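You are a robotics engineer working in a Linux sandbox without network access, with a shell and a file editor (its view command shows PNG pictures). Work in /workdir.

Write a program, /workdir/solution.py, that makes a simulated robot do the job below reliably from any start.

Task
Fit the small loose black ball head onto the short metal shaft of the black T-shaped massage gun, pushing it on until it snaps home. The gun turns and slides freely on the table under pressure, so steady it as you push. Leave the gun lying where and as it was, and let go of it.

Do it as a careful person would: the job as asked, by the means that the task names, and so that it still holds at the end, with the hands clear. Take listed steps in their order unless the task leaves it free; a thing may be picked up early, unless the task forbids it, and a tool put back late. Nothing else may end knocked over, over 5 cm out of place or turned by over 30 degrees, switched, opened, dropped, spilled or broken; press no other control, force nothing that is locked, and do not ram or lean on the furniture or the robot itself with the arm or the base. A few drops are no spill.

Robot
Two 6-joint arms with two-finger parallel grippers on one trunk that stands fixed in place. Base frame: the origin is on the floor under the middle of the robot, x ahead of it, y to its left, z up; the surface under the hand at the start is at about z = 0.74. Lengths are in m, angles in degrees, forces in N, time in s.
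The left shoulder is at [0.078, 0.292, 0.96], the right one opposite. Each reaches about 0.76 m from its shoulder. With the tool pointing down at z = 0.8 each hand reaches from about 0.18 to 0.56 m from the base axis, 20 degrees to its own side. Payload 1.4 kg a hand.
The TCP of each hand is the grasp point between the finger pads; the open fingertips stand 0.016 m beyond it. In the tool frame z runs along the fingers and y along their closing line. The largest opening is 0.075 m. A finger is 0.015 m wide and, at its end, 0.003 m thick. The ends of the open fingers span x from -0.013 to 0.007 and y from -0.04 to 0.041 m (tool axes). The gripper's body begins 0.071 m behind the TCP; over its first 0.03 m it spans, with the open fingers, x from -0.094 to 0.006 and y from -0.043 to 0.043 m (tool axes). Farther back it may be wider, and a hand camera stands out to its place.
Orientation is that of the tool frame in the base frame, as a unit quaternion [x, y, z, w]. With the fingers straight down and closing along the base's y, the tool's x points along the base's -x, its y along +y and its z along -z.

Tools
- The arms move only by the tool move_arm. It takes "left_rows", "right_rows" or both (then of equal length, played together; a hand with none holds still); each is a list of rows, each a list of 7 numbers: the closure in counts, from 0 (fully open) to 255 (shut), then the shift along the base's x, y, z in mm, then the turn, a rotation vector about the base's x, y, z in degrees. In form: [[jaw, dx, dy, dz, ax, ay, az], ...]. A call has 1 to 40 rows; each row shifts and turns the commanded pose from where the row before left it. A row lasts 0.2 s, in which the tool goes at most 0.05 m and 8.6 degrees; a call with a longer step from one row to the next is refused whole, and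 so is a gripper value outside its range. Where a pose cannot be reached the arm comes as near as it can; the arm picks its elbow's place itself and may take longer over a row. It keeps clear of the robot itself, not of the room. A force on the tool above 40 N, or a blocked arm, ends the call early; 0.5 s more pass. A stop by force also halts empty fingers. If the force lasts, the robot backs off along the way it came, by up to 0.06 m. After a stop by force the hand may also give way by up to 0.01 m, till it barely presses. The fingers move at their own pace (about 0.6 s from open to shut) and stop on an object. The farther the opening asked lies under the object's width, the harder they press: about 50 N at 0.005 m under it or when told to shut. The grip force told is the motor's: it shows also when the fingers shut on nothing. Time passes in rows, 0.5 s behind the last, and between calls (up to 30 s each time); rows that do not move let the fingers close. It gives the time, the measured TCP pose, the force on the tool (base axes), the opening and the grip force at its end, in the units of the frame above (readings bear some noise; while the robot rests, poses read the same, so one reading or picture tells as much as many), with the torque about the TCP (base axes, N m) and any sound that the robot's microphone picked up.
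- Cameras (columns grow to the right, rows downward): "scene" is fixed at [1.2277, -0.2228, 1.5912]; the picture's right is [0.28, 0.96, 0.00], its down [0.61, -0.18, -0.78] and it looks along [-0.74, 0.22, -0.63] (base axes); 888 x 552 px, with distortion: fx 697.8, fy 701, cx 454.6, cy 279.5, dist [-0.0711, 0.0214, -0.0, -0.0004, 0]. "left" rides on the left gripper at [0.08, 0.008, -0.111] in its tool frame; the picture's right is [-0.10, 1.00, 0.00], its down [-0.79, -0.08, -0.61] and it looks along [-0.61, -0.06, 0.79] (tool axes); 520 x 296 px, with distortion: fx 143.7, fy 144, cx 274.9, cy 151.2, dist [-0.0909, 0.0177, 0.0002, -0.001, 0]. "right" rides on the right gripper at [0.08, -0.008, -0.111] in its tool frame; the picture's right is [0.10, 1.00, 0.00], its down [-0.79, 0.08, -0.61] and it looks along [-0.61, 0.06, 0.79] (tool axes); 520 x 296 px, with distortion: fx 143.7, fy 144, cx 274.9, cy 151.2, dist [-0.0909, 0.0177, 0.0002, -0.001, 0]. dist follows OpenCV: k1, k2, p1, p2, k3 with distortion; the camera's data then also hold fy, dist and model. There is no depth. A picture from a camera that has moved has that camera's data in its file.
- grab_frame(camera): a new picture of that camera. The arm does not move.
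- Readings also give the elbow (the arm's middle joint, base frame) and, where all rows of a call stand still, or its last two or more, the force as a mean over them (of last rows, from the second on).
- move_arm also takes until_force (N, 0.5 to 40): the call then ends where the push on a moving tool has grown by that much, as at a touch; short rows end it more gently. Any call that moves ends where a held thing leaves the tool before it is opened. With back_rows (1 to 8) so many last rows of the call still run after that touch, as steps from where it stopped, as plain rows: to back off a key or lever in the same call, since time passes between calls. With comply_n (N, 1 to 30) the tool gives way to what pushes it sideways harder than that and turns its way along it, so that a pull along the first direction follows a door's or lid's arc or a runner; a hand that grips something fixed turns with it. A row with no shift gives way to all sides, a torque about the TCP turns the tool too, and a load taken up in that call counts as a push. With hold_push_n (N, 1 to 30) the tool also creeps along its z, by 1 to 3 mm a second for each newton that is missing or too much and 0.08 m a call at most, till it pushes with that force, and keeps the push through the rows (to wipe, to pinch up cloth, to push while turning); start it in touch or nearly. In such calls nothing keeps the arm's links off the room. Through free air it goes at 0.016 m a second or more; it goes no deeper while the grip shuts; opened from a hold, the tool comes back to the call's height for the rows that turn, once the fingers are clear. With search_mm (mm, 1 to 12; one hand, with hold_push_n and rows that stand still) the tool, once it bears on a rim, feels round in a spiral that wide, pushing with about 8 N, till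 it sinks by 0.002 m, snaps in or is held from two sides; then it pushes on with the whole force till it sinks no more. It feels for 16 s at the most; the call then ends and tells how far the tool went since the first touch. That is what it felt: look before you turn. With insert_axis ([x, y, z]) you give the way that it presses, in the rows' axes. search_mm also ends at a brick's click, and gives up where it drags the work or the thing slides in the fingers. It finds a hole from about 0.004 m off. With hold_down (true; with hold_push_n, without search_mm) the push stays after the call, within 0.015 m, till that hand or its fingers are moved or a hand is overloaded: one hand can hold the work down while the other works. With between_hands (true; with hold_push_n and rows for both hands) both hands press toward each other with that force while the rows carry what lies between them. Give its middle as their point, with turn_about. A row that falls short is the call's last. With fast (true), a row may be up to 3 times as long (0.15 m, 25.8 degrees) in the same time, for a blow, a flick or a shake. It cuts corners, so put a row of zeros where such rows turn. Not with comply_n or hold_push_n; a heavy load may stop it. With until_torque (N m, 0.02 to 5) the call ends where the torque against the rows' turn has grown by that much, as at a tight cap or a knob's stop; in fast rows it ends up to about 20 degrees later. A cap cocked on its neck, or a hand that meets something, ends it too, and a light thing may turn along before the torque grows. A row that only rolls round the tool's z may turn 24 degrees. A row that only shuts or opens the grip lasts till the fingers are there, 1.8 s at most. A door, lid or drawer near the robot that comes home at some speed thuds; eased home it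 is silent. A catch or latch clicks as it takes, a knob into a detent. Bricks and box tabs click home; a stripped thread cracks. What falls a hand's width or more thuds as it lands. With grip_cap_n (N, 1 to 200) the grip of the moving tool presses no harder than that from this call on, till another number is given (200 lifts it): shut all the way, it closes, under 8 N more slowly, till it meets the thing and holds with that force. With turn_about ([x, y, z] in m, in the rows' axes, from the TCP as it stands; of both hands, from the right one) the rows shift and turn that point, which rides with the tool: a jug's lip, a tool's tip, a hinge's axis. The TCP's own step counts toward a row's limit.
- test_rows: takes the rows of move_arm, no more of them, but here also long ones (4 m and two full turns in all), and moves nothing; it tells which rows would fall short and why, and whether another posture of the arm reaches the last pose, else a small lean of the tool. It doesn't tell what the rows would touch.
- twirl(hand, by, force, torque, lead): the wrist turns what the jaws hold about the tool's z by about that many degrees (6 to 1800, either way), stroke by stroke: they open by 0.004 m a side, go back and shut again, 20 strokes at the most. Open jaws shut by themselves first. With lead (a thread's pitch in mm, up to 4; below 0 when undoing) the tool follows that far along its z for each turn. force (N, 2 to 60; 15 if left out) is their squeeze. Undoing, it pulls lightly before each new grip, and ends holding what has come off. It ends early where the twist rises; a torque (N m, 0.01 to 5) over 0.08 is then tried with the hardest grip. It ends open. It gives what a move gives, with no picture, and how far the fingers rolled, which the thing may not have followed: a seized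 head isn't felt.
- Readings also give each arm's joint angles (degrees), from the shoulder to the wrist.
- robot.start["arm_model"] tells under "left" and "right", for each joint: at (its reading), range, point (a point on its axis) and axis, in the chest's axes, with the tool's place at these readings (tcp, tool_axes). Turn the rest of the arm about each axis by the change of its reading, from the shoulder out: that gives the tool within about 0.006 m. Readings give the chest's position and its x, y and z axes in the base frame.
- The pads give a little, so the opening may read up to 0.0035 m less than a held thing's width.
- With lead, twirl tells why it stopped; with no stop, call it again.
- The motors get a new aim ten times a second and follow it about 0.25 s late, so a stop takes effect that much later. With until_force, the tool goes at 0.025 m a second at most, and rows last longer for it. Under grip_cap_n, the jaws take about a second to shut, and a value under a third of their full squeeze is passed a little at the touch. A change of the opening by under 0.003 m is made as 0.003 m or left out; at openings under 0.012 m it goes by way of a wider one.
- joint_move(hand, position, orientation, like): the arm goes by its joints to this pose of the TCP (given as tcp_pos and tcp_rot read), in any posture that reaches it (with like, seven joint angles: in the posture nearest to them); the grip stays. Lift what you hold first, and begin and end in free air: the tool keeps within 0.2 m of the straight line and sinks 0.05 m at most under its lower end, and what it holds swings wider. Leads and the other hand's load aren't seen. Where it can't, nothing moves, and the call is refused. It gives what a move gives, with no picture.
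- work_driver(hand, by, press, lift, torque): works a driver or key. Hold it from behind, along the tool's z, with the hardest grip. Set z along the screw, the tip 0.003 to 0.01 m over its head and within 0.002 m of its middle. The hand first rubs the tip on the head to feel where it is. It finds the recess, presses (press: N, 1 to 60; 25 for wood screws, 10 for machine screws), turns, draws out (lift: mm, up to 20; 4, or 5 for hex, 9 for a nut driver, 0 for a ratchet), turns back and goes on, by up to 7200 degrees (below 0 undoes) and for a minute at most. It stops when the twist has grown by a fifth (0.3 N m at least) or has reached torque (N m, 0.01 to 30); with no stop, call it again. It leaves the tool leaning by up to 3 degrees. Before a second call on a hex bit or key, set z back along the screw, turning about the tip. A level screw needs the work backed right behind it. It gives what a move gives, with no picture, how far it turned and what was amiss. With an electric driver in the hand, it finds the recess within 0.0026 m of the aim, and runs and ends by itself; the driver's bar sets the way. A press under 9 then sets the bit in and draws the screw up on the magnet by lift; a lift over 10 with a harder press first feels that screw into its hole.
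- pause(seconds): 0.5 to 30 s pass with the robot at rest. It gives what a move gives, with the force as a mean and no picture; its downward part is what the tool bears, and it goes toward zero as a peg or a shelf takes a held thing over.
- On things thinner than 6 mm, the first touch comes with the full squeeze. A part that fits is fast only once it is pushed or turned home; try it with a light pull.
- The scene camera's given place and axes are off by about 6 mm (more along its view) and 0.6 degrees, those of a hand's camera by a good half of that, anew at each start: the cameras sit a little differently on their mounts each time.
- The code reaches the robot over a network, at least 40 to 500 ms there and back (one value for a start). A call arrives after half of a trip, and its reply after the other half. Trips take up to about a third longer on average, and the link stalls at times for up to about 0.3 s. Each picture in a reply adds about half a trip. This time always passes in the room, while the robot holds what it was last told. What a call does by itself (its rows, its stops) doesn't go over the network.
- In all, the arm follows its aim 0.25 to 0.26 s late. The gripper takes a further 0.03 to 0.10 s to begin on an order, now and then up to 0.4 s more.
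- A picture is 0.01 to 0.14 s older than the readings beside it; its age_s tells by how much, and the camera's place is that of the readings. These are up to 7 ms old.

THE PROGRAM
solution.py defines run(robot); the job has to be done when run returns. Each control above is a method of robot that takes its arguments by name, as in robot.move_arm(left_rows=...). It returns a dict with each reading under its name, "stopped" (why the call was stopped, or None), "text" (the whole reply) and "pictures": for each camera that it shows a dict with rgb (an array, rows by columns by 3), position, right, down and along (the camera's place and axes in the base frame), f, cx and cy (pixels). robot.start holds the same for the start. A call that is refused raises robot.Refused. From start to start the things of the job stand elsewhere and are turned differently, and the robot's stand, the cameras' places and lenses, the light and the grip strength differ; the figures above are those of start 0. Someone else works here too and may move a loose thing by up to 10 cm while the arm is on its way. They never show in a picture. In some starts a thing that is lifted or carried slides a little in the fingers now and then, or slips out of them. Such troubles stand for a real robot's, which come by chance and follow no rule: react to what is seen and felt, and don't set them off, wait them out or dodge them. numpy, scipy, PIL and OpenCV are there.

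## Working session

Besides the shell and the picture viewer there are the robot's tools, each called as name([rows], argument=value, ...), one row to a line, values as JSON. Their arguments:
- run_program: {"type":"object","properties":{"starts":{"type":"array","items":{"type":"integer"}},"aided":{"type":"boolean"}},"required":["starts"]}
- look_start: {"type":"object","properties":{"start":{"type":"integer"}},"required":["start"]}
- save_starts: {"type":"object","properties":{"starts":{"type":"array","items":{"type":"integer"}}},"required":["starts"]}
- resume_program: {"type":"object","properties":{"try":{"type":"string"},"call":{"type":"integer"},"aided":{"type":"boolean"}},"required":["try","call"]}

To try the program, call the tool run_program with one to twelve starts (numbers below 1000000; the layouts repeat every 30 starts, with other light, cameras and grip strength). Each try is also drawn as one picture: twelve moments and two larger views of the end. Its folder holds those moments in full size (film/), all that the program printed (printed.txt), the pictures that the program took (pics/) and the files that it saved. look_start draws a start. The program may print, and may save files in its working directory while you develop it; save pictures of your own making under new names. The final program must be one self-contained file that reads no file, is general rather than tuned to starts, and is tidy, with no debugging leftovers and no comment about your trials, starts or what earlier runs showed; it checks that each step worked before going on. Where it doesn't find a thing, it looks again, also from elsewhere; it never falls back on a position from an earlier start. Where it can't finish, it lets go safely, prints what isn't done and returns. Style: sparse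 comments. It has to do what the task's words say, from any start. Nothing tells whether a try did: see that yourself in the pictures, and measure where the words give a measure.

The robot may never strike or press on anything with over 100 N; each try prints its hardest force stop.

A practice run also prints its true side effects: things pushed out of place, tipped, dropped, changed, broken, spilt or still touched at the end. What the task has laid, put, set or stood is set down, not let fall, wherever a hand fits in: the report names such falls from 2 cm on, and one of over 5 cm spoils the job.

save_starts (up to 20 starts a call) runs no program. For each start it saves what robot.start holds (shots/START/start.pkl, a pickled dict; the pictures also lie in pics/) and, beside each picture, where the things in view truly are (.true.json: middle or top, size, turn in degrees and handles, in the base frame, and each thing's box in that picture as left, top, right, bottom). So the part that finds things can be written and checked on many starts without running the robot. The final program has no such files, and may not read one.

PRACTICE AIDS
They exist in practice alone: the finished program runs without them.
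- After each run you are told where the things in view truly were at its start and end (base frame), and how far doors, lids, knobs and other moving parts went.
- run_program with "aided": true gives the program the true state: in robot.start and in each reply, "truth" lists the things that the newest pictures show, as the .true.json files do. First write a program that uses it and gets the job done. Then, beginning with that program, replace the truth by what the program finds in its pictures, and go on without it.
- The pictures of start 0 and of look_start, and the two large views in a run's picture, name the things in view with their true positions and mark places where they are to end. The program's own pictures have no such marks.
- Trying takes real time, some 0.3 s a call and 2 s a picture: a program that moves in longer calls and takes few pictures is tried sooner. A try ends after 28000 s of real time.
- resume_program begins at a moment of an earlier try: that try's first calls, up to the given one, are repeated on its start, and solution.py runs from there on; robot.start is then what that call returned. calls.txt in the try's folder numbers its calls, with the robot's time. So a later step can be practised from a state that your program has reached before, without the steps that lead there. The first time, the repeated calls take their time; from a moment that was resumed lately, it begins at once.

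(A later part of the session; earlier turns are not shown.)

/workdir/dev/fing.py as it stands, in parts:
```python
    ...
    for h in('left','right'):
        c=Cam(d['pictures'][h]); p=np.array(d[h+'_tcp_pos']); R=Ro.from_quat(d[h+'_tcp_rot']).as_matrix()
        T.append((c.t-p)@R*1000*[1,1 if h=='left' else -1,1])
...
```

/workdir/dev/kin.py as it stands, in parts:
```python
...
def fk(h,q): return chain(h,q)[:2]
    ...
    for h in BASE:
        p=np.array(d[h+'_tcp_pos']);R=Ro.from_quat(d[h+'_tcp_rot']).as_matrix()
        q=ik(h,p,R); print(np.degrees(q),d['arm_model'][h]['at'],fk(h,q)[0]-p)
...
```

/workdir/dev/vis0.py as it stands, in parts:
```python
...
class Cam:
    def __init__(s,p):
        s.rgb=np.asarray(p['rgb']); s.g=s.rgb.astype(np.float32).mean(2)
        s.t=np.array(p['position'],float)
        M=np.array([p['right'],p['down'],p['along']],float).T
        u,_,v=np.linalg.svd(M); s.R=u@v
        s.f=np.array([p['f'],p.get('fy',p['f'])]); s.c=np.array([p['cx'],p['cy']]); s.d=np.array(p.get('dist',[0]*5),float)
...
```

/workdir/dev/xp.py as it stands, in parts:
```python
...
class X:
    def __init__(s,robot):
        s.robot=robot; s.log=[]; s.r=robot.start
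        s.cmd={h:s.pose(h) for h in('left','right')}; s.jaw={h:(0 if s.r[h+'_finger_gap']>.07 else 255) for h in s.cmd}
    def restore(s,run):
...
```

```bash
cd /workdir
cat > dev/p1.py <<'E'
"""Fit the loose ball head onto the shaft of the massage gun.

One hand steadies the gun where it lies while the other picks the ball up, keeps it the same way up
and pushes it on. Lengths are in m, forces in N and angles in rad.
"""
import cv2
import numpy as np
from scipy.ndimage import map_coordinates, maximum_filter
from scipy.spatial.distance import cdist
from scipy.spatial.transform import Rotation

HANDS = ("left", "right")
OTHER = {"left": "right", "right": "left"}
UP = np.array([0.0, 0.0, 1.0])
DEG = np.pi / 180
TABLE = 0.74

# Gun frame: origin in the middle of the barrel's front face, x along the shaft, z up.
# A cylinder is (one end, other end, radius).
BARREL = (np.array([-0.105, 0, 0]), np.zeros(3), 0.021)
HANDLE = (np.array([-0.06, 0, 0]), np.array([-0.06, -0.115, 0]), 0.018)
SHAFT = (np.zeros(3), np.array([0.013, 0, 0]), 0.004)
GUN_MIDDLE = np.array([-0.056, -0.035, 0])
SEAT = np.array([0.028, 0, 0.0005])
BALL_RADIUS = 0.015


class Trouble(Exception):
    """A step did not work."""


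def unit(v):
    return v / np.linalg.norm(v, axis=-1, keepdims=True)


def dot(a, b):
    return (a * b).sum(-1)


def size(v):
    return np.linalg.norm(v, axis=-1)


def rot(vector):
    return cv2.Rodrigues(np.asarray(vector, float))[0]


def rotvec(matrix):
    return Rotation.from_matrix(matrix).as_rotvec()


def turn(angle):
    return Rotation.from_rotvec(np.multiply.outer(angle, UP)).as_matrix()


def grid(*axes):
    return np.stack(np.meshgrid(*axes, indexing="ij"), -1).reshape(-1, len(axes)).astype(float)


# ---------------------------------------------------------------- arms

# Joints: swing, shoulder, elbow, wrist pitch, wrist yaw, roll.
ARM_BASE = {"left": np.array([0.06, 0.3, 0.96]), "right": np.array([0.06, -0.3, 0.96])}
SHOULDER_OFFSET, UPPER_ARM, FOREARM, WRIST_LINK = 0.02, 0.264, 0.2523, 0.074
FOREARM_KINK = 13.76 * DEG
WRIST_IN_TOOL = np.array([-0.044, 0, -0.1663])
JOINT_MIN = np.array([-140, -88, 12, -88, -78, -118]) * DEG
JOINT_MAX = np.array([140, 118, 149, 88, 78, 118]) * DEG
STIFFNESS = np.array([80.0, 80, 80, 10, 10, 10])
BEAM_CORNER = np.array([0.16, 0.87])

# Tool frame; a finger's y counts outward from its pad.
FINGER_SPHERES = np.array([
    [-0.003, 0.002, 0.009, 0.007], [-0.004, 0.004, -0.004, 0.010], [-0.008, 0.009, -0.022, 0.014],
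    [-0.010, 0.012, -0.040, 0.016], [-0.036, 0.010, -0.040, 0.014], [-0.012, 0.016, -0.062, 0.018],
    [-0.045, 0.016, -0.062, 0.018], [-0.078, 0.016, -0.062, 0.018]])
PALM_SPHERES = np.array([
    [-0.02, 0.022, -0.084, 0.026], [-0.02, -0.022, -0.084, 0.026], [-0.07, 0.022, -0.084, 0.026],
    [-0.07, -0.022, -0.084, 0.026], [-0.044, 0, -0.12, 0.034], [-0.044, 0, -0.166, 0.04],
    [0.01, 0, -0.114, 0.013], [0.04, 0, -0.116, 0.013], [0.062, 0, -0.118, 0.016], [0.087, 0, -0.12, 0.024]])
FINGER_CORNERS = np.array([
    [0.006, 0, 0.016], [0.006, 0.003, 0.016], [-0.005, 0, 0.016], [-0.005, 0.003, 0.016],
    [0.006, 0, -0.07], [0.006, 0.036, -0.06], [-0.075, 0, -0.065], [-0.075, 0.02, -0.065]])
FINGER_INNER_EDGE = np.array([[-0.001, 0, 0.0156], [-0.0056, 0, 0.0136], [-0.0085, 0, 0.0107], [-0.018, 0, -0.0006]])
FINGER_OUTER_EDGE = np.array([[0.005, 0.0044, 0.0075], [0.005, 0.0077, -0.0079], [0.005, 0.0155, -0.0267]])
FINGER_PARTS = 2 * len(FINGER_SPHERES)


def inverse(hand, position, axes):
    """Joint angles for tool poses, NaN where out of reach."""
    wrist = position + axes @ WRIST_IN_TOOL - ARM_BASE[hand]
    swing = np.arctan2(wrist[..., 1], wrist[..., 0])
    ahead = np.stack([np.cos(swing), np.sin(swing), 0 * swing], -1)
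    across = np.cross(UP, ahead)
    x, z = axes[..., 0], axes[..., 2]
    slope = np.arctan2(z[..., 2], dot(z, ahead))
    slope = np.where(slope > np.pi / 2, slope - 2 * np.pi, slope)
    x0 = np.cross(across, np.cos(slope)[..., None] * ahead + np.sin(slope)[..., None] * UP)
    out = dot(wrist, ahead) - SHOULDER_OFFSET - WRIST_LINK * np.cos(slope)
    high = wrist[..., 2] - WRIST_LINK * np.sin(slope)
    cosine = (out ** 2 + high ** 2 - UPPER_ARM ** 2 - FOREARM ** 2) / (2 * UPPER_ARM * FOREARM)
    bend = np.arccos(np.where(abs(cosine) <= 1, cosine, np.nan))
    rise = np.arctan2(high, out) + np.arctan2(FOREARM * np.sin(bend), UPPER_ARM + FOREARM * np.cos(bend))
    return np.stack([swing, np.pi / 2 - rise, bend, rise - bend - FOREARM_KINK - slope,
                     np.arcsin(np.clip(dot(z, across), -1, 1)), np.arctan2(dot(x, np.cross(z, x0)), dot(x, x0))], -1)


def chain(hand, joints):
    """Tool position and axes, and a point on each joint's axis with its direction."""
    swing, shoulder, bend, pitch, yaw, roll = np.moveaxis(joints[..., None], -2, 0)
    ahead = np.cos(swing) * [1, 0, 0] + np.sin(swing) * [0, 1, 0]
    across = np.cross(UP, ahead)
    points = [ARM_BASE[hand] + 0 * ahead, ARM_BASE[hand] + SHOULDER_OFFSET * ahead]
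    slope = np.pi / 2
    for length, angle in ((UPPER_ARM, shoulder), (FOREARM, bend), (WRIST_LINK, pitch + FOREARM_KINK)):
        slope = slope - angle
        link = np.cos(slope) * ahead + np.sin(slope) * UP
        points.append(points[-1] + length * link)
    z = np.cos(yaw) * link + np.sin(yaw) * across
    x0 = np.cross(across, link)
    x = np.cos(roll) * x0 + np.sin(roll) * np.cross(z, x0)
    axes = np.stack([x, np.cross(z, x), z], -1)
    directions = np.stack([UP + 0 * z, across, across, across, -x0, z], -2)
    return points[-1] - axes @ WRIST_IN_TOOL, axes, np.stack(points + points[-1:], -2), directions


def forward(hand, joints):
    return chain(hand, joints)[:2]


def jacobian(hand, joints):
    position, _, points, directions = chain(hand, joints)
    return np.cross(directions, position - points).T


def joint_margin(joints):
    return np.nan_to_num(np.minimum(joints - JOINT_MIN, JOINT_MAX - joints).min(-1), nan=-1.0)


def finger(points, side, gap):
    return (points[:, :3] + [0, gap / 2, 0]) * [1, side, 1]


def arm_spheres(hand, joints, gap):
    """Centres and radii of spheres that cover an arm, the fingers first."""
    position, axes, points, directions = chain(hand, joints)
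    local = np.vstack([finger(FINGER_SPHERES, 1, gap), finger(FINGER_SPHERES, -1, gap), PALM_SPHERES[:, :3]])
    shoulder, elbow, pitch, wrist = (points[..., i, :] for i in (1, 2, 3, 4))
    motor = directions[..., 4, :]
    links = [wrist + 0.065 * motor, pitch, (pitch + wrist) / 2 + 0.03 * motor]
    links += [elbow + (pitch - elbow) * k + 0.02 * UP for k in (0, 0.25, 0.5, 0.75)]
    links += [shoulder + (elbow - shoulder) * k for k in (0.3, 0.55, 0.8)]
    centres = np.concatenate([position[..., None, :] + local @ np.swapaxes(axes, -1, -2), np.stack(links, -2)], -2)
    return centres, np.r_[FINGER_SPHERES[:, 3], FINGER_SPHERES[:, 3], PALM_SPHERES[:, 3], 0.042, 0.048, 0.04, [0.045] * 7]


# ---------------------------------------------------------------- outlines

def cylinder_distance(points, cylinder):
    a, b, radius = cylinder
    length, axis = size(b - a), unit(b - a)
    along = (points - a) @ axis
    beside = size(points - a - along[..., None] * axis) - radius
    beyond = abs(along - length / 2) - length / 2
    return np.minimum(np.maximum(beside, beyond), 0) + np.hypot(np.maximum(beside, 0), np.maximum(beyond, 0))


def sight_meets(eye, points, cylinder):
    a, b, radius = cylinder
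    length, axis = size(b - a), unit(b - a)
    ray, origin = points - eye, eye - a
    flat_ray, flat_origin = ray - np.outer(ray @ axis, axis), origin - (origin @ axis) * axis
    square, half = dot(flat_ray, flat_ray), flat_ray @ flat_origin
    root = np.sqrt(np.maximum(half ** 2 - square * (flat_origin @ flat_origin - radius ** 2), 0))
    ends = np.sort(np.outer([-origin @ axis, length - origin @ axis], 1 / (ray @ axis + 1e-12)), 0)
    return np.maximum((-half - root) / square, ends[0]) < np.minimum((-half + root) / square, ends[1])


def circle(axis, count):
    u = unit(np.cross(axis, [0.3, 0.5, 0.8]))
    angle = np.arange(count) * 2 * np.pi / count
    return np.outer(np.cos(angle), u) + np.outer(np.sin(angle), np.cross(axis, u))


def gun_outline(eye):
    """Points of the gun's silhouette as seen from eye, and their outward normals."""
    points, normals = [], []
    for a, b, radius in (BARREL, HANDLE):
        axis = unit(b - a)
        toward = eye - a - ((eye - a) @ axis) * axis
        sine = min(radius / size(toward), 1)
        for side in (1, -1):
            normal = sine * unit(toward) + side * np.sqrt(1 - sine ** 2) * np.cross(axis, unit(toward))
            points.append(a + np.outer(np.linspace(0.03, 0.97, 32), b - a) + radius * normal)
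            normals.append(np.tile(normal, (32, 1)))
        ring = circle(axis, 44)
        for end in (a, b):
            points.append(end + radius * ring)
            normal = unit(np.cross(np.cross(axis, ring), points[-1] - eye))
            normals.append(normal * np.sign(dot(normal, points[-1] - (a + b) / 2))[:, None])
    points, normals = np.vstack(points), np.vstack(normals)
    hidden = np.any([sight_meets(eye, points + step * normals, part) for step in (0.0002, 0.003)
                     for part in (BARREL, HANDLE, SHAFT[:2] + (0.005,))], 0)
    return points[~hidden], normals[~hidden]


def ball_outline(eye):
    sine = BALL_RADIUS / size(eye)
    normals = sine * unit(eye) + np.sqrt(1 - sine ** 2) * circle(unit(eye), 48)
    return BALL_RADIUS * normals, normals


def finger_outline(eye, gap):
    points, normals = [], []
    for side in (1, -1):
        for edge, outward in ((FINGER_INNER_EDGE, -side), (FINGER_OUTER_EDGE, side)):
            corners = finger(edge, side, gap)
            for a, b in zip(corners, corners[1:]):
                count = int(size(b - a) / 0.002)
                points.append(a + np.outer((np.arange(count) + 0.5) / count, b - a))
                normal = unit(np.cross(b - a, points[-1] - eye))
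                normals.append(normal * np.sign(normal[:, 1:2]) * outward)
    return np.vstack(points), np.vstack(normals)


BLOB = np.vstack([np.sin(a) * UP + np.cos(a) * circle(UP, 12) for a in np.linspace(-1.4, 1.4, 7)])


# ---------------------------------------------------------------- seeing

class View:
    """A picture with its lens."""

    def __init__(self, picture):
        self.rgb = np.asarray(picture["rgb"])
        self.grey = self.rgb.astype(np.float32).mean(2) + 8
        self.tone = np.log(cv2.GaussianBlur(self.grey, (0, 0), 0.7))
        self.position = np.array(picture["position"], float)
        self.axes = Rotation.from_matrix(np.array([picture[k] for k in ("right", "down", "along")]).T).as_matrix()
        self.focal = np.array([picture["f"], picture.get("fy", picture["f"])])
        self.centre = np.array([picture["cx"], picture["cy"]])
        self.distortion = np.array(picture.get("dist", np.zeros(5)), float)

    def project(self, points, eye, axes):
        local = (points - eye) @ axes
        depth = np.maximum(local[..., 2], 0.004)
        x, y = local[..., 0] / depth, local[..., 1] / depth
        k1, k2, p1, p2, k3 = self.distortion
        r2 = np.minimum(x * x + y * y, 8)
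        radial = 1 + r2 * (k1 + r2 * (k2 + r2 * k3))
        return np.stack([x * radial + 2 * p1 * x * y + p2 * (r2 + 2 * x * x),
                         y * radial + 2 * p2 * x * y + p1 * (r2 + 2 * y * y)], -1) * self.focal + self.centre

    def sample(self, image, pixels):
        index = np.clip(np.rint(pixels), 0, np.array(image.shape[::-1]) - 1).astype(int)
        return image[index[..., 1], index[..., 0]]

    def edges(self, pixels, normals, reach):
        """How far along each normal a dark thing gives way to the bright table, and whether it clearly does."""
        steps = np.arange(-reach - 2.5, reach + 2.6, 0.25)
        line = pixels[:, None] + normals[:, None] * steps[:, None]
        profile = map_coordinates(self.grey, [line[..., 1], line[..., 0]], order=1, mode="nearest")
        slope = (profile[:, 14:-6] - profile[:, 6:-14]) / np.sqrt(profile[:, 14:-6])
        peak = slope.argmax(1)
        window = np.take_along_axis(profile, peak[:, None] + np.arange(21), 1)
        dark, bright = window[:, :3].mean(1), window[:, -3:].mean(1)
        share = np.clip((window - dark[:, None]) / np.maximum(bright - dark, 1)[:, None], -0.2, 1.2)
        offset = steps[peak + 10] + 0.25 * (10.5 - share.sum(1))
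        steep = share[:, 15] - share[:, 5] > 0.55
        return offset, (bright > 1.5 * dark) & steep & (abs(offset) < reach)


GUN, BALL = slice(0, 6), slice(6, 9)
POSE_ERROR = {"scene": slice(9, 15), "left": slice(15, 21), "right": slice(21, 27)}
MOUNT_ERROR = {"left": slice(27, 30), "right": slice(30, 33)}
EDGE_BIAS = {"scene": 33, "left": 34, "right": 35}
HAND_SPREAD = np.r_[[0.005] * 3, [3 * DEG] * 3]
LOOSE = {"gun": (GUN, np.array([0.05, 0.05, 0.0004, 0.005, 0.003, 0.4])), "ball": (BALL, np.array([0.05, 0.05, 0.0002]))}


class Tracker:
    """Kalman filter over the gun, the ball and the errors of arms and cameras, fed by outline edges.

    The gun is its middle with roll, pitch and yaw; the ball is in the carrier's tool frame while it is carried.
    """

    def __init__(self, start):
        self.state = np.zeros(36)
        self.cov = np.diag(np.r_[LOOSE["gun"][1], LOOSE["ball"][1], [0.008] * 3, [0.6 * DEG] * 3,
                                 HAND_SPREAD, HAND_SPREAD, [0.003] * 6, [0.3] * 3] ** 2)
        self.known, self.gripped, self.carrier = set(), set(), None
        self.read, self.gap, self.mount = {}, {}, {}
        self.follow(start)
        for hand in HANDS:
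            view, (position, axes) = View(start["pictures"][hand]), self.read[hand]
            self.mount[hand] = (view.position - position) @ axes, axes.T @ view.axes

    def frame(self, thing, state=None):
        """Position and axes of the gun, the ball or a hand's tool."""
        state = self.state if state is None else state
        if thing == "gun":
            axes = rot(state[5] * UP) @ rot([state[3], state[4], 0])
            return state[:3] - axes @ GUN_MIDDLE, axes
        if thing == "ball":
            position, axes = self.frame(self.carrier, state) if self.carrier else (np.zeros(3), np.eye(3))
            return position + axes @ state[BALL], np.eye(3)
        position, axes = self.read[thing]
        error = state[POSE_ERROR[thing]]
        return position + error[:3], rot(error[3:]) @ axes

    def ball_on_gun(self):
        origin, axes = self.frame("gun")
        return (self.frame("ball")[0] - origin) @ axes

    def as_read(self, hand, position, axes):
        error = self.state[POSE_ERROR[hand]]
        return position - error[:3], rot(-error[3:]) @ axes

    def joints(self, hand):
        return inverse(hand, *self.read[hand])

    def follow(self, reply):
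        for hand in HANDS:
            self.gap[hand] = reply[hand + "_finger_gap"]
            self.moved_to(hand, np.array(reply[hand + "_tcp_pos"]), Rotation.from_quat(reply[hand + "_tcp_rot"]).as_matrix())

    def moved_to(self, hand, position, axes):
        before = self.read.get(hand, (position, axes))
        shift, angle = size(position - before[0]), size(rotvec(axes @ before[1].T))
        drift = np.repeat([size([0.0001, 0.02 * shift, 0.008 * angle]), size([0.0005, 0.1 * shift, 0.04 * angle])], 3)
        drift = np.minimum(drift, 0.95 * HAND_SPREAD)
        keep = np.ones(len(self.state))
        keep[POSE_ERROR[hand]] = np.sqrt(1 - (drift / HAND_SPREAD) ** 2)
        self.state, self.cov = self.state * keep, self.cov * np.outer(keep, keep)
        self.loosen(POSE_ERROR[hand], drift)
        self.read[hand] = position, axes

    def loosen(self, part, spread):
        self.cov[part, part] += np.diag(np.square(spread))

    def reset(self, part, value, spread):
        self.state[part] = value
        self.cov[part, :] = self.cov[:, part] = 0
        self.loosen(part, spread)

    def take_ball(self, hand):
        def in_tool(state):
            position, axes = self.frame(hand, state)
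            return np.r_[state[GUN], (state[BALL] - position) @ axes, state[BALL.stop:]]
        slope = derivative(in_tool, self.state)
        self.state, self.cov, self.carrier = in_tool(self.state), slope @ self.cov @ slope.T, hand
        self.loosen(BALL, [0.0007] * 3)
        self.reset(slice(7, 8), 0, [0.0003])
        self.gripped.add("ball")

    def free_ball(self, position, spread):
        self.carrier = None
        self.gripped.discard("ball")
        self.reset(BALL, position, spread)

    def eye(self, camera, view, state):
        if camera == "scene":
            error = state[POSE_ERROR[camera]]
            return view.position + error[:3], rot(error[3:]) @ view.axes
        position, axes = self.frame(camera, state)
        return position + axes @ (self.mount[camera][0] + state[MOUNT_ERROR[camera]]), axes @ self.mount[camera][1]

    def outline(self, thing, eye, state):
        origin, axes = self.frame(thing, state)
        eye = (eye - origin) @ axes
        if thing in HANDS:
            return finger_outline(eye, self.gap[thing])
        return gun_outline(eye) if thing == "gun" else ball_outline(eye)

    def placed(self, thing, points, state):
        origin, axes = self.frame(thing, state)
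        return origin + points @ axes.T

    def cover(self, camera, view, state):
        """The pixels that each known thing and each arm takes up."""
        bodies = {}
        if "gun" in self.known:
            bodies["gun"] = [self.placed("gun", np.vstack([end + r * circle(unit(b - a), 24) for end in (a, (a + b) / 2, b)]), state)
                             for a, b, r in (BARREL, HANDLE, SHAFT)]
        if "ball" in self.known:
            bodies["ball"] = [self.placed("ball", BALL_RADIUS * BLOB, state)]
        eye, axes = self.eye(camera, view, state)
        for hand in HANDS:
            centres, radii = arm_spheres(hand, self.joints(hand), self.gap[hand])
            centres = self.placed(hand, (centres - self.read[hand][0]) @ self.read[hand][1], state)
            bodies[hand] = [self.placed(hand, finger(FINGER_CORNERS, side, self.gap[hand]), state) for side in (1, -1)]
            bodies[hand] += [centre + radius * BLOB for centre, radius in zip(centres[FINGER_PARTS:], radii[FINGER_PARTS:])
                             if (centre - eye) @ axes[:, 2] > 0.6 * radius]
        masks = {thing: np.zeros(view.grey.shape, np.uint8) for thing in bodies}
        for thing, clouds in bodies.items():
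            for cloud in clouds:
                cloud = cloud[(cloud - eye) @ axes[:, 2] > 0.004]
                if len(cloud):
                    cv2.fillConvexPoly(masks[thing], cv2.convexHull(np.rint(view.project(cloud, eye, axes)).astype(np.int32)), 1)
        return masks

    @staticmethod
    def open_to_view(masks, but=None):
        free = ~np.any([mask for thing, mask in masks.items() if thing != but], 0)
        free[:3] = free[-3:] = free[:, :3] = free[:, -3:] = False
        return free

    def match(self, camera, view, thing, state, free, shifts):
        """For each shift of a thing, how well a dark-on-bright outline fits there (1 at best) and how much of it shows."""
        eye, axes = self.eye(camera, view, state)
        points, normals = self.outline(thing, eye, state)
        depth, skip = {"gun": (0.008, 4), "ball": (0.005, 3)}.get(thing, (0.002, 1))
        inner, outer = (view.project(self.placed(thing, (points + k * normals)[::skip], state) + shifts[:, None], eye, axes)
                        for k in (-depth, depth))
        shown = view.sample(free, inner) & view.sample(free, outer)
        contrast = np.clip((view.sample(view.tone, outer) - view.sample(view.tone, inner)) / 0.3 - 1, -1, 1)
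        return (contrast * shown).sum(1) / np.maximum(shown.sum(1), 1), shown.mean(1)

    def search(self, camera, view, thing, state, free):
        """The state with a loose thing put where the picture shows it on the table, or None."""
        known = thing in self.known
        middle = state[LOOSE[thing][0]][:2] if known else np.array([0.45, 0.05])
        step, span = (0.008 if thing == "gun" else 0.003), (0.14 if known else 0.3)
        shifts = grid(np.arange(-span, span, step), np.arange(-span, span, step) * 1.2, [0])
        yaws = [0] if thing == "ball" else state[5] + DEG * (np.arange(-40, 41, 8) if known else np.arange(0, 360, 10))
        best, found = 0.45, None
        for yaw in yaws:
            trial = state.copy()
            trial[LOOSE[thing][0]] = [*middle, TABLE + 0.021, 0.02, 0, yaw] if thing == "gun" else [*middle, TABLE + BALL_RADIUS]
            fit, shown = self.match(camera, view, thing, trial, free, shifts)
            score = np.where((fit > 0.6) & (shown > 0.45), fit * np.sqrt(shown), 0) - 0.3 * size(shifts)
            if score.max() > best:
                best, found = score.max(), trial
                trial[LOOSE[thing][0]][:3] += shifts[score.argmax()]
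        return found

    def calibrate(self, hand, picture):
        """Find how a hand's camera sits from the open fingers in its picture."""
        view, state = View(picture), self.state.copy()
        shifts = grid(*[np.arange(-0.009, 0.0091, 0.001)] * 3)
        free = self.open_to_view(self.cover(hand, view, state), hand)
        fit, _ = self.match(hand, view, hand, state, free, shifts @ self.frame(hand)[1].T)
        state[MOUNT_ERROR[hand]] -= shifts[(fit - 10 * size(shifts)).argmax()]
        self.state, self.cov = self.fit(hand, view, [hand], state, 3)[:2]

    def fit(self, camera, view, things, state, reach):
        """Refine a state against the edges; also gives its clash with the belief and the share of each outline found."""
        masks = self.cover(camera, view, state)
        free = {thing: self.open_to_view(masks, thing) for thing in things}
        prior = np.linalg.inv(self.cov)
        for reach in np.geomspace(reach, 1.5, 5):
            eye = self.eye(camera, view, state)
            outlines = {thing: self.outline(thing, eye[0], state) for thing in things}

            def pixels(state, out=0.0):
                points = [self.placed(thing, points + out * normals, state) for thing, (points, normals) in outlines.items()]
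                return view.project(np.vstack(points), *self.eye(camera, view, state))
            at = pixels(state)
            normals = unit(pixels(state, 0.001) - at + 1e-9)
            at = at + state[EDGE_BIAS[camera]] * normals
            offset, clear = view.edges(at, normals, reach)
            owner = np.concatenate([[thing] * len(outlines[thing][0]) for thing in things])
            shown = np.zeros(len(at), bool)
            for thing in things:
                shown |= (owner == thing) & np.all([view.sample(free[thing], at + k * normals) for k in (-2, 1, 4)], 0)
            slope = derivative(lambda state: dot(pixels(state), normals) + state[EDGE_BIAS[camera]], state)
            step = np.zeros(len(state))
            for scale in np.geomspace(reach, max(reach / 4, 0.4), 4):
                weight = (clear & shown) / (1 + ((offset - slope @ step) / scale) ** 2) ** 2 / 0.5 ** 2
                information = prior + slope.T @ (slope * weight[:, None])
                step = np.linalg.solve(information, slope.T @ (weight * offset) - prior @ (state - self.state))
            state = state + step
        good = clear & shown & (abs(offset - slope @ step) < 0.8)
        found = {thing: (good[owner == thing].mean(), shown[owner == thing].mean()) for thing in things}
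        return state, np.linalg.inv(information), (state - self.state) @ prior @ (state - self.state), found

    def see(self, camera, picture):
        """Take in a picture; tells for the gun and the ball whether each is "seen", "missing" or "hidden"."""
        view = View(picture)
        if camera in HANDS:
            axes = view.axes @ self.mount[camera][1].T
            self.moved_to(camera, view.position - axes @ self.mount[camera][0], axes)
        self.loosen(GUN, [0.0001] * 3 + [0.001] * 3)
        self.loosen(BALL, [0.0001] * 3)
        guess, shifted, things = self.state.copy(), [], []
        for thing, (part, spread) in LOOSE.items():
            masks = self.cover(camera, view, guess)
            free = self.open_to_view(masks, thing)
            if thing in self.known:
                fit, shown = self.match(camera, view, thing, guess, free, np.zeros((1, 3)))
                if thing in self.gripped or (fit[0] > 0.6 and shown[0] > 0.2):
                    things.append(thing)
                    continue
            found = self.search(camera, view, thing, guess, free)
            if found is not None:
                guess = found
                things.append(thing)
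                shifted.append(thing)
                if thing not in self.known:
                    self.reset(part, guess[part], spread)
                    self.known.add(thing)
        shares = {}
        if things:
            outlined = things + [camera] * (camera in HANDS and self.gap[camera] > 0.07)
            state, cov, clash, shares = self.fit(camera, view, outlined, guess, 6)
            for thing in sorted(things, key=lambda thing: -size((guess - self.state)[LOOSE[thing][0]][:2])):
                if clash > 30 and thing not in self.gripped:
                    self.reset(LOOSE[thing][0], guess[LOOSE[thing][0]], LOOSE[thing][1])
                    state, cov, clash, shares = self.fit(camera, view, outlined, guess, 6)
            self.state, self.cov = state, cov
            self.last = clash, shares, shifted
        report = {}
        for thing in LOOSE:
            good, shown = shares.get(thing, (0, 1))
            report[thing] = "seen" if good > max(0.1, 0.45 * shown) else "missing" if shown > 0.3 else "hidden"
        return report

    def clutter(self, pictures):
        """Heights of whatever else stands on the table, by carving out all that some picture shows as bare table."""
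        cells = grid(*CLUTTER_AXES, TABLE + np.arange(0.008, 0.3, 0.015))
        busy, bare = np.zeros(len(cells), bool), cells[:, 0] < 0.3
        for camera, picture in pictures.items():
            view = View(picture)
            eye, axes = self.eye(camera, view, self.state)
            free = cv2.erode(self.open_to_view(self.cover(camera, view, self.state)).astype(np.uint8), np.ones((7, 7))) > 0
            pixels = view.project(cells, eye, axes)
            shown = view.sample(free, pixels) & ((cells - eye) @ axes[:, 2] > 0.05)
            middle = shown & (cells[:, 2] < TABLE + 0.01) & (size(cells[:, :2] - [0.42, 0]) < 0.2)
            if middle.any():
                level = np.percentile(view.sample(view.grey, pixels[middle]), 70)
                other = (view.grey < 0.5 * level) | (np.ptp(view.rgb, axis=2) > 0.3 * view.grey)
                other = cv2.morphologyEx(other.astype(np.uint8), cv2.MORPH_OPEN, np.ones((3, 3)))
                other = view.sample(cv2.morphologyEx(other, cv2.MORPH_CLOSE, np.ones((9, 9))), pixels) > 0
                busy |= shown & other
                bare |= shown & ~other
        filled = (busy & ~bare).reshape(len(CLUTTER_AXES[0]), len(CLUTTER_AXES[1]), -1)
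        return 0.015 * np.cumprod(filled, 2).sum(2)


CLUTTER_AXES = np.arange(0.1, 0.9, 0.01), np.arange(-0.55, 0.6, 0.01)


def derivative(function, state):
    base = function(state)
    return np.stack([(function(state + step) - base) / 1e-6 for step in 1e-6 * np.eye(len(state))], -1)
E
sed -i 's/^FOREARM_KINK = .*/FOREARM_KINK = KINKVAL/' dev/p1.py; python3 - <<'E'
import re
s=open('/workdir/dev/p1.py').read().replace('KINKVAL','13.76 * DEG'); open('/workdir/dev/p1.py','w').write(s)
E
cat > dev/t1.py <<'E'
import sys,pickle,json,time; sys.path.insert(0,'dev')
from p1 import *
import kin
np.set_printoptions(precision=1,suppress=True,linewidth=200)
q=np.array([.3,.5,1.5,.4,.3,-.7]); print(abs(kin.fk('left',q)[0]-forward('left',q)[0]).max(),abs(inverse('left',*forward('left',q))-q).max())
ims=[]
for s in map(int,sys.argv[1:]) if sys.argv[1:] else range(30):
    d=pickle.load(open(f'shots/{s}/start.pkl','rb')); T={x['name']:x for x in json.load(open(f'shots/{s}/pics/000_scene.true.json'))['things']}
    g=T['massage gun']; G=turn(g['yaw']*DEG); t=np.array(g['centre'])+G@[.046,.047,.001]; b=np.array(T['ball head']['centre'])
    t0=time.time(); k=Tracker(d); o=f'{s:2d}'
    for h in HANDS: k.calibrate(h,d['pictures'][h])
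    for c in('scene','left','right'):
        r=k.see(c,d['pictures'][c]); o+=f" {r['gun'][0]}{r['ball'][0]}{k.last[0]:3.0f}"
    f=k.frame('gun'); print(o,'gun',(f[0]-t)*1000,f"{np.degrees(rotvec(f[1]@G.T))[2]:.1f}",'ball',(k.frame('ball')[0]-b)*1000,'L',k.state[15:18]*1000,k.state[18:21]/DEG,'R',k.state[21:24]*1000,k.state[24:27]/DEG,'m',k.state[27:33]*1000,np.round(k.state[33:]*10),f'{time.time()-t0:.0f}s')
    pickle.dump((k,k.clutter(d['pictures']),T),open(f'dev/trk{s}.pkl','wb'))
E
python3 dev/t1.py
```

```text
0.0 4.440892098500626e-16
 0 ss  1 ss  6 ss  2 gun [ 0.6 -1.2  0.8] -0.3 ball [ 0.6 -1.2  0. ] L [-2.5  1.5 -0.8] [ 0.9  0.6 -2.9] R [ 0.8  0.1 -1.5] [-2.6 -1.8  0.9] m [ 4.7  2.7 -0.   0.7  0.2  5.5] [-1. -3. -2.] 3s
 1 ss  0 ss  2 ss  2 gun [ 0.1 -1.5  0.5] 0.2 ball [ 0.3 -1.9  0. ] L [-1.  -0.7  2.2] [ 0.1 -0.6 -0.1] R [-0.2 -0.   0.8] [ 1.  -1.8 -1.3] m [-5.3  4.2  3.4 -0.2 -2.6  2.6] [-1. -3. -2.] 3s
 2 ss  1 ss  3 ss  4 gun [0.4 2.3 0.7] -0.4 ball [-0.9  2.2 -0. ] L [-0.7  1.3  2.9] [-0.7  0.1 -1.8] R [ 0.9 -1.8 -1.8] [-2.   1.3 -0.2] m [-5.8  2.4 -0.3 -1.1  2.   0.2] [-2. -1. -2.] 3s
 3 ss  0 ss 10 ss  5 gun [ 2.  -1.4  0.7] -0.1 ball [ 2.3 -1.9  0. ] L [2.6 2.3 5.5] [-0.8  3.   5.6] R [-0.3 -1.6  2.2] [-0.9  1.9 -3.3] m [ 3.   0.6  1.8 -2.4 -1.4 -1. ] [-2. -3. -2.] 3s
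 4 ss  1 ss  9 ss  4 gun [ 6.5 -5.1  0.5] 0.3 ball [ 5.6 -5.5  0. ] L [0.6 0.3 2.1] [-0.5  0.5 -1.1] R [ 1.7 -0.   4.6] [-1.6 -1.1  3.4] m [ 1.7  1.3 -5.8  2.6  4.3  1.4] [-0. -3. -1.] 3s
 5 ss  3 ss  3 ss  5 gun [0.7 2.3 0.8] -0.0 ball [0.1 2.4 0. ] L [2.2 2.7 3.5] [-1.3  0.4 -0.2] R [ 0.9 -3.5 -0.7] [-0.6  2.7 -0.2] m [ 3.3  2.2  4.8  4.3 -2.4 -2.5] [-1. -0. -1.] 2s
 6 ss  1 ss  3 ss  4 gun [ 0.9 -2.5  0.5] 0.3 ball [ 0.2 -2.7  0. ] L [ 0.3 -2.3  2.3] [-0.3 -0.1  1. ] R [-2.3  2.  -0.2] [-1.4 -2.4 -1.3] m [-2.2  1.   1.1 -3.1  3.7  4.1] [-2. -1. -5.] 2s
 7 ss  3 ss  3 ss  2 gun [-2.6  1.3  0.6] 0.0 ball [-1.9  1.4  0. ] L [0.6 2.4 1.2] [0.5 0.2 1.4] R [-0.6 -2.7 -2.9] [-2.3  0.3  1.3] m [-0.5 -1.  -1.5 -1.9 -2.5  5.2] [-2. -1. -2.] 2s
 8 ss  1 ss  8 ss 12 gun [2.9 1.9 0.8] -0.7 ball [ 0.1  3.1 -0. ] L [1.  4.5 6.9] [-1.5  0.7  4.4] R [ 1.4 -2.4  4.5] [-6.4  1.1  1.3] m [ 0.5  1.6  1.  -2.1 -7.9 -4.3] [-0. -3. -4.] 3s
 9 ss  2 ss  5 ss  5 gun [3.  4.8 0.6] 0.9 ball [ 5.   3.2 -0. ] L [1.7 4.4 3.4] [2.4 1.4 0.1] R [-1.4 -1.9  7. ] [-1.5  3.2 -1.3] m [-0.9 -2.6  3.2 -1.3 -1.   2.1] [-2. -1. -2.] 3s
10 ss  2 ss  3 ss  2 gun [0.2 3.8 0.7] -0.3 ball [-1.   4.5 -0. ] L [-1.3  2.   2.5] [-1.2 -0.7  1. ] R [-0.4  0.   0.2] [-3.   0.3  0.6] m [-0.2 -1.3  3.1 -0.8 -1.3  2.3] [-2. -2. -1.] 3s
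11 ss  3 ss  5 ss  3 gun [0.9 0.5 0.7] 0.5 ball [3.1 0.1 0. ] L [0.7 0.9 4.1] [ 0.7  1.1 -3.1] R [2.2 0.1 2.1] [-0.1 -0.9  0.8] m [-0.9  0.5  2.7  0.8  0.8  3.9] [-2. -1. -3.] 3s
12 ss  0 ss  4 ss  7 gun [-0.3 -0.6  0.6] -0.1 ball [ 1.  -1.8 -0. ] L [ 1.  -0.8  2.8] [-1.9  1.  -0.8] R [-1.9 -1.9 -0.3] [-1.8 -1.5  0.5] m [-4.1  1.8  0.7  3.7 -1.7 -3.6] [-1. -1. -2.] 3s
13 ss  1 ss  5 ss  5 gun [ 3.7 -2.1  0.5] 0.3 ball [ 2.3 -3.   0. ] L [-1.6  1.8 -0.6] [-0.  -0.7  0.8] R [-0.3 -0.9  1.3] [ 1.2 -0.6  2.4] m [-3.1  2.9  2.9 -1.6  0.1 -0.7] [-2. -4. -2.] 3s
14 ss  1 ss  8 ss  6 gun [-0.7  2.4  0.6] 0.1 ball [0.3 2.8 0. ] L [-1.7  1.4  0.6] [ 2.  -3.6 -0.2] R [-0.2  0.2 -1.1] [-0.8  0.4 -5.5] m [-1.2  2.4 -5.   0.2 -1.1 -0.7] [-1. -2. -3.] 3s
15 ss  2 ss  8 ss  5 gun [-0.3  3.3  0.6] 0.4 ball [-0.1  2.3  0. ] L [-1.   2.8  1.7] [ 1.8 -1.6  0.2] R [ 2.7 -4.  -1.1] [-3.5  0.2  0.7] m [-1.1 -3.  -4.9 -2.5  0.8  7.8] [-3. -2. -1.] 3s
16 ss  2 ss  6 ss  9 gun [-0.6  3.7  0.6] -0.1 ball [-1.6  3.6  0. ] L [-1.   4.5  4. ] [ 0.6  0.1 -3.1] R [ 1.1 -7.2 -2.8] [-4.   2.1  2.9] m [-0.5  3.  -3.5  3.4 -2.8  1.2] [-2. -1. -2.] 3s
17 ss  1 ss  5 ss  2 gun [-2.4  1.6  0.7] 0.6 ball [-0.2  2.5 -0. ] L [-2.7 -0.3  0.8] [ 0.  -2.3 -0.5] R [ 1.9  0.5 -2.1] [-1.4 -1.4  1.5] m [-0.2  3.7 -0.5 -4.2  3.3  0.7] [-1. -2. -1.] 3s
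18 ss  1 ss  6 ms  3 gun [1.3 1.4 0.8] -0.0 ball [ 1.3  2.1 -0. ] L [1.2 0.6 3.1] [-2.  -4.   3.7] R [-0.2  0.8  2.8] [ 1.6 -2.4  0.8] m [-0.2 -0.3  1.8  3.3  0.6  1.4] [-1. -2. -2.] 3s
19 ss  1 ss  3 ms  5 gun [4.8 1.5 0.7] 0.3 ball [ 3.6  1.6 -0. ] L [3.  0.4 3.6] [ 0.4 -1.9  0.3] R [-2.3  0.6  1.7] [1.2 1.1 1.2] m [-2.6  2.5  0.1 -4.5  1.5  1.2] [-2. -1. -4.] 3s
20 ss  1 ss  6 ss  7 gun [-1.1 -3.2  0.7] 0.6 ball [-0.5 -2.3 -0. ] L [ 0.1 -2.   4.4] [ 0.9  0.1 -0.3] R [-0.1  0.4  0.5] [ 1.1 -1.8 -3.2] m [ 3.9  2.5 -2.6  0.2  0.7 -2.3] [-2. -2. -2.] 3s
21 ss  5 ss 10 ss  8 gun [-5.7  2.8  0.5] -0.5 ball [-4.1  2.5  0. ] L [-0.1  4.5  3.2] [ 2.1 -1.  -3.3] R [-3.7 -4.8  2. ] [-3.9  1.3 -0.4] m [ 4.4  2.2 -2.1  0.4 -0.1  2. ] [-3. -3. -3.] 3s
22 ss  0 ss  3 ss  6 gun [-2.9 -1.3  0.8] 0.0 ball [-1.9 -0.2 -0. ] L [-0.8  2.8  0.6] [2.  2.8 1. ] R [-0.6 -2.8 -1.8] [-0.9  0.5  1. ] m [-1.5  0.   2.7  3.  -2.2 -2.9] [-1. -1. -3.] 3s
23 ss  3 ss  6 ss 10 gun [-2.1 -2.4  0.6] 0.4 ball [-0.7 -2.5  0. ] L [-1.7  0.3  2.9] [0.6 0.7 2.6] R [-1.   3.2  3. ] [ 1.8 -2.4  1.2] m [-1.9 -0.2 -3.3  3.1  1.1 -5.1] [-1. -1. -4.] 3s
24 ss  1 ss  7 ss  4 gun [-0.9 -1.4  0.6] 0.2 ball [ 1.9 -1.9  0. ] L [-1.7 -2.4  2. ] [-1.4 -3.   0.3] R [-0.4  1.5  2.8] [-1.6 -2.3  1.8] m [ 3.   0.8 -4.5 -4.   0.8  3.1] [-1. -2. -3.] 3s
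25 ss  2 ss 10 ss  9 gun [-3.9 -1.7  0.6] -0.3 ball [-4.1 -2.9  0. ] L [-1.7  9.4  1.8] [3.1 4.6 2.8] R [-2.  -6.9  1.8] [-2.7  1.5 -0.1] m [ 3.5 -0.2 -2.   0.5 -3.  -1.5] [-1. -0. -2.] 3s
26 ss  4 ss  5 ss  5 gun [ 6.5 -1.6  0.8] 0.7 ball [ 8.3 -2.9  0. ] L [ 1.3 -3.9 -2.3] [ 1.2 -2.4  0.3] R [-2.1  1.6  2.5] [-2.4 -0.5 -1.9] m [ 0.3 -2.7  0.7 -3.6  3.   1.9] [-3. -2. -3.] 3s
27 ss  2 ss 11 ms  1 gun [2.8 2.8 0.7] -0.1 ball [ 3.7  2.9 -0. ] L [2.6 0.5 3.1] [ 2.1 -3.1  3.5] R [ 0.6 -1.6  1.2] [-1.4 -1.5 -1.3] m [ 0.8  4.5 -1.  -4.   0.8  4.9] [-2. -4.  0.] 3s
28 ss  1 ss  4 ms  1 gun [1.7 0.1 0.7] 0.2 ball [ 3.2 -1.2 -0. ] L [-1.7  0.5  2.7] [0.3 2.1 0.6] R [-0.  -1.3  0.8] [-2.  -0.7 -1.4] m [-0.3 -0.8  6.  -1.   2.2  0.5] [-2. -4. -1.] 3s
29 ss  0 ss  6 ms  5 gun [4.6 1.1 0.7] -0.3 ball [ 4.5  1.4 -0. ] L [2.9 2.9 1.3] [-1.  -0.   1.4] R [-2.6 -2.   2.2] [-2.8  1.3 -2.1] m [ 3.9  2.5 -3.5 -0.8  1.3 -3. ] [-1. -2. -1.] 3s
```

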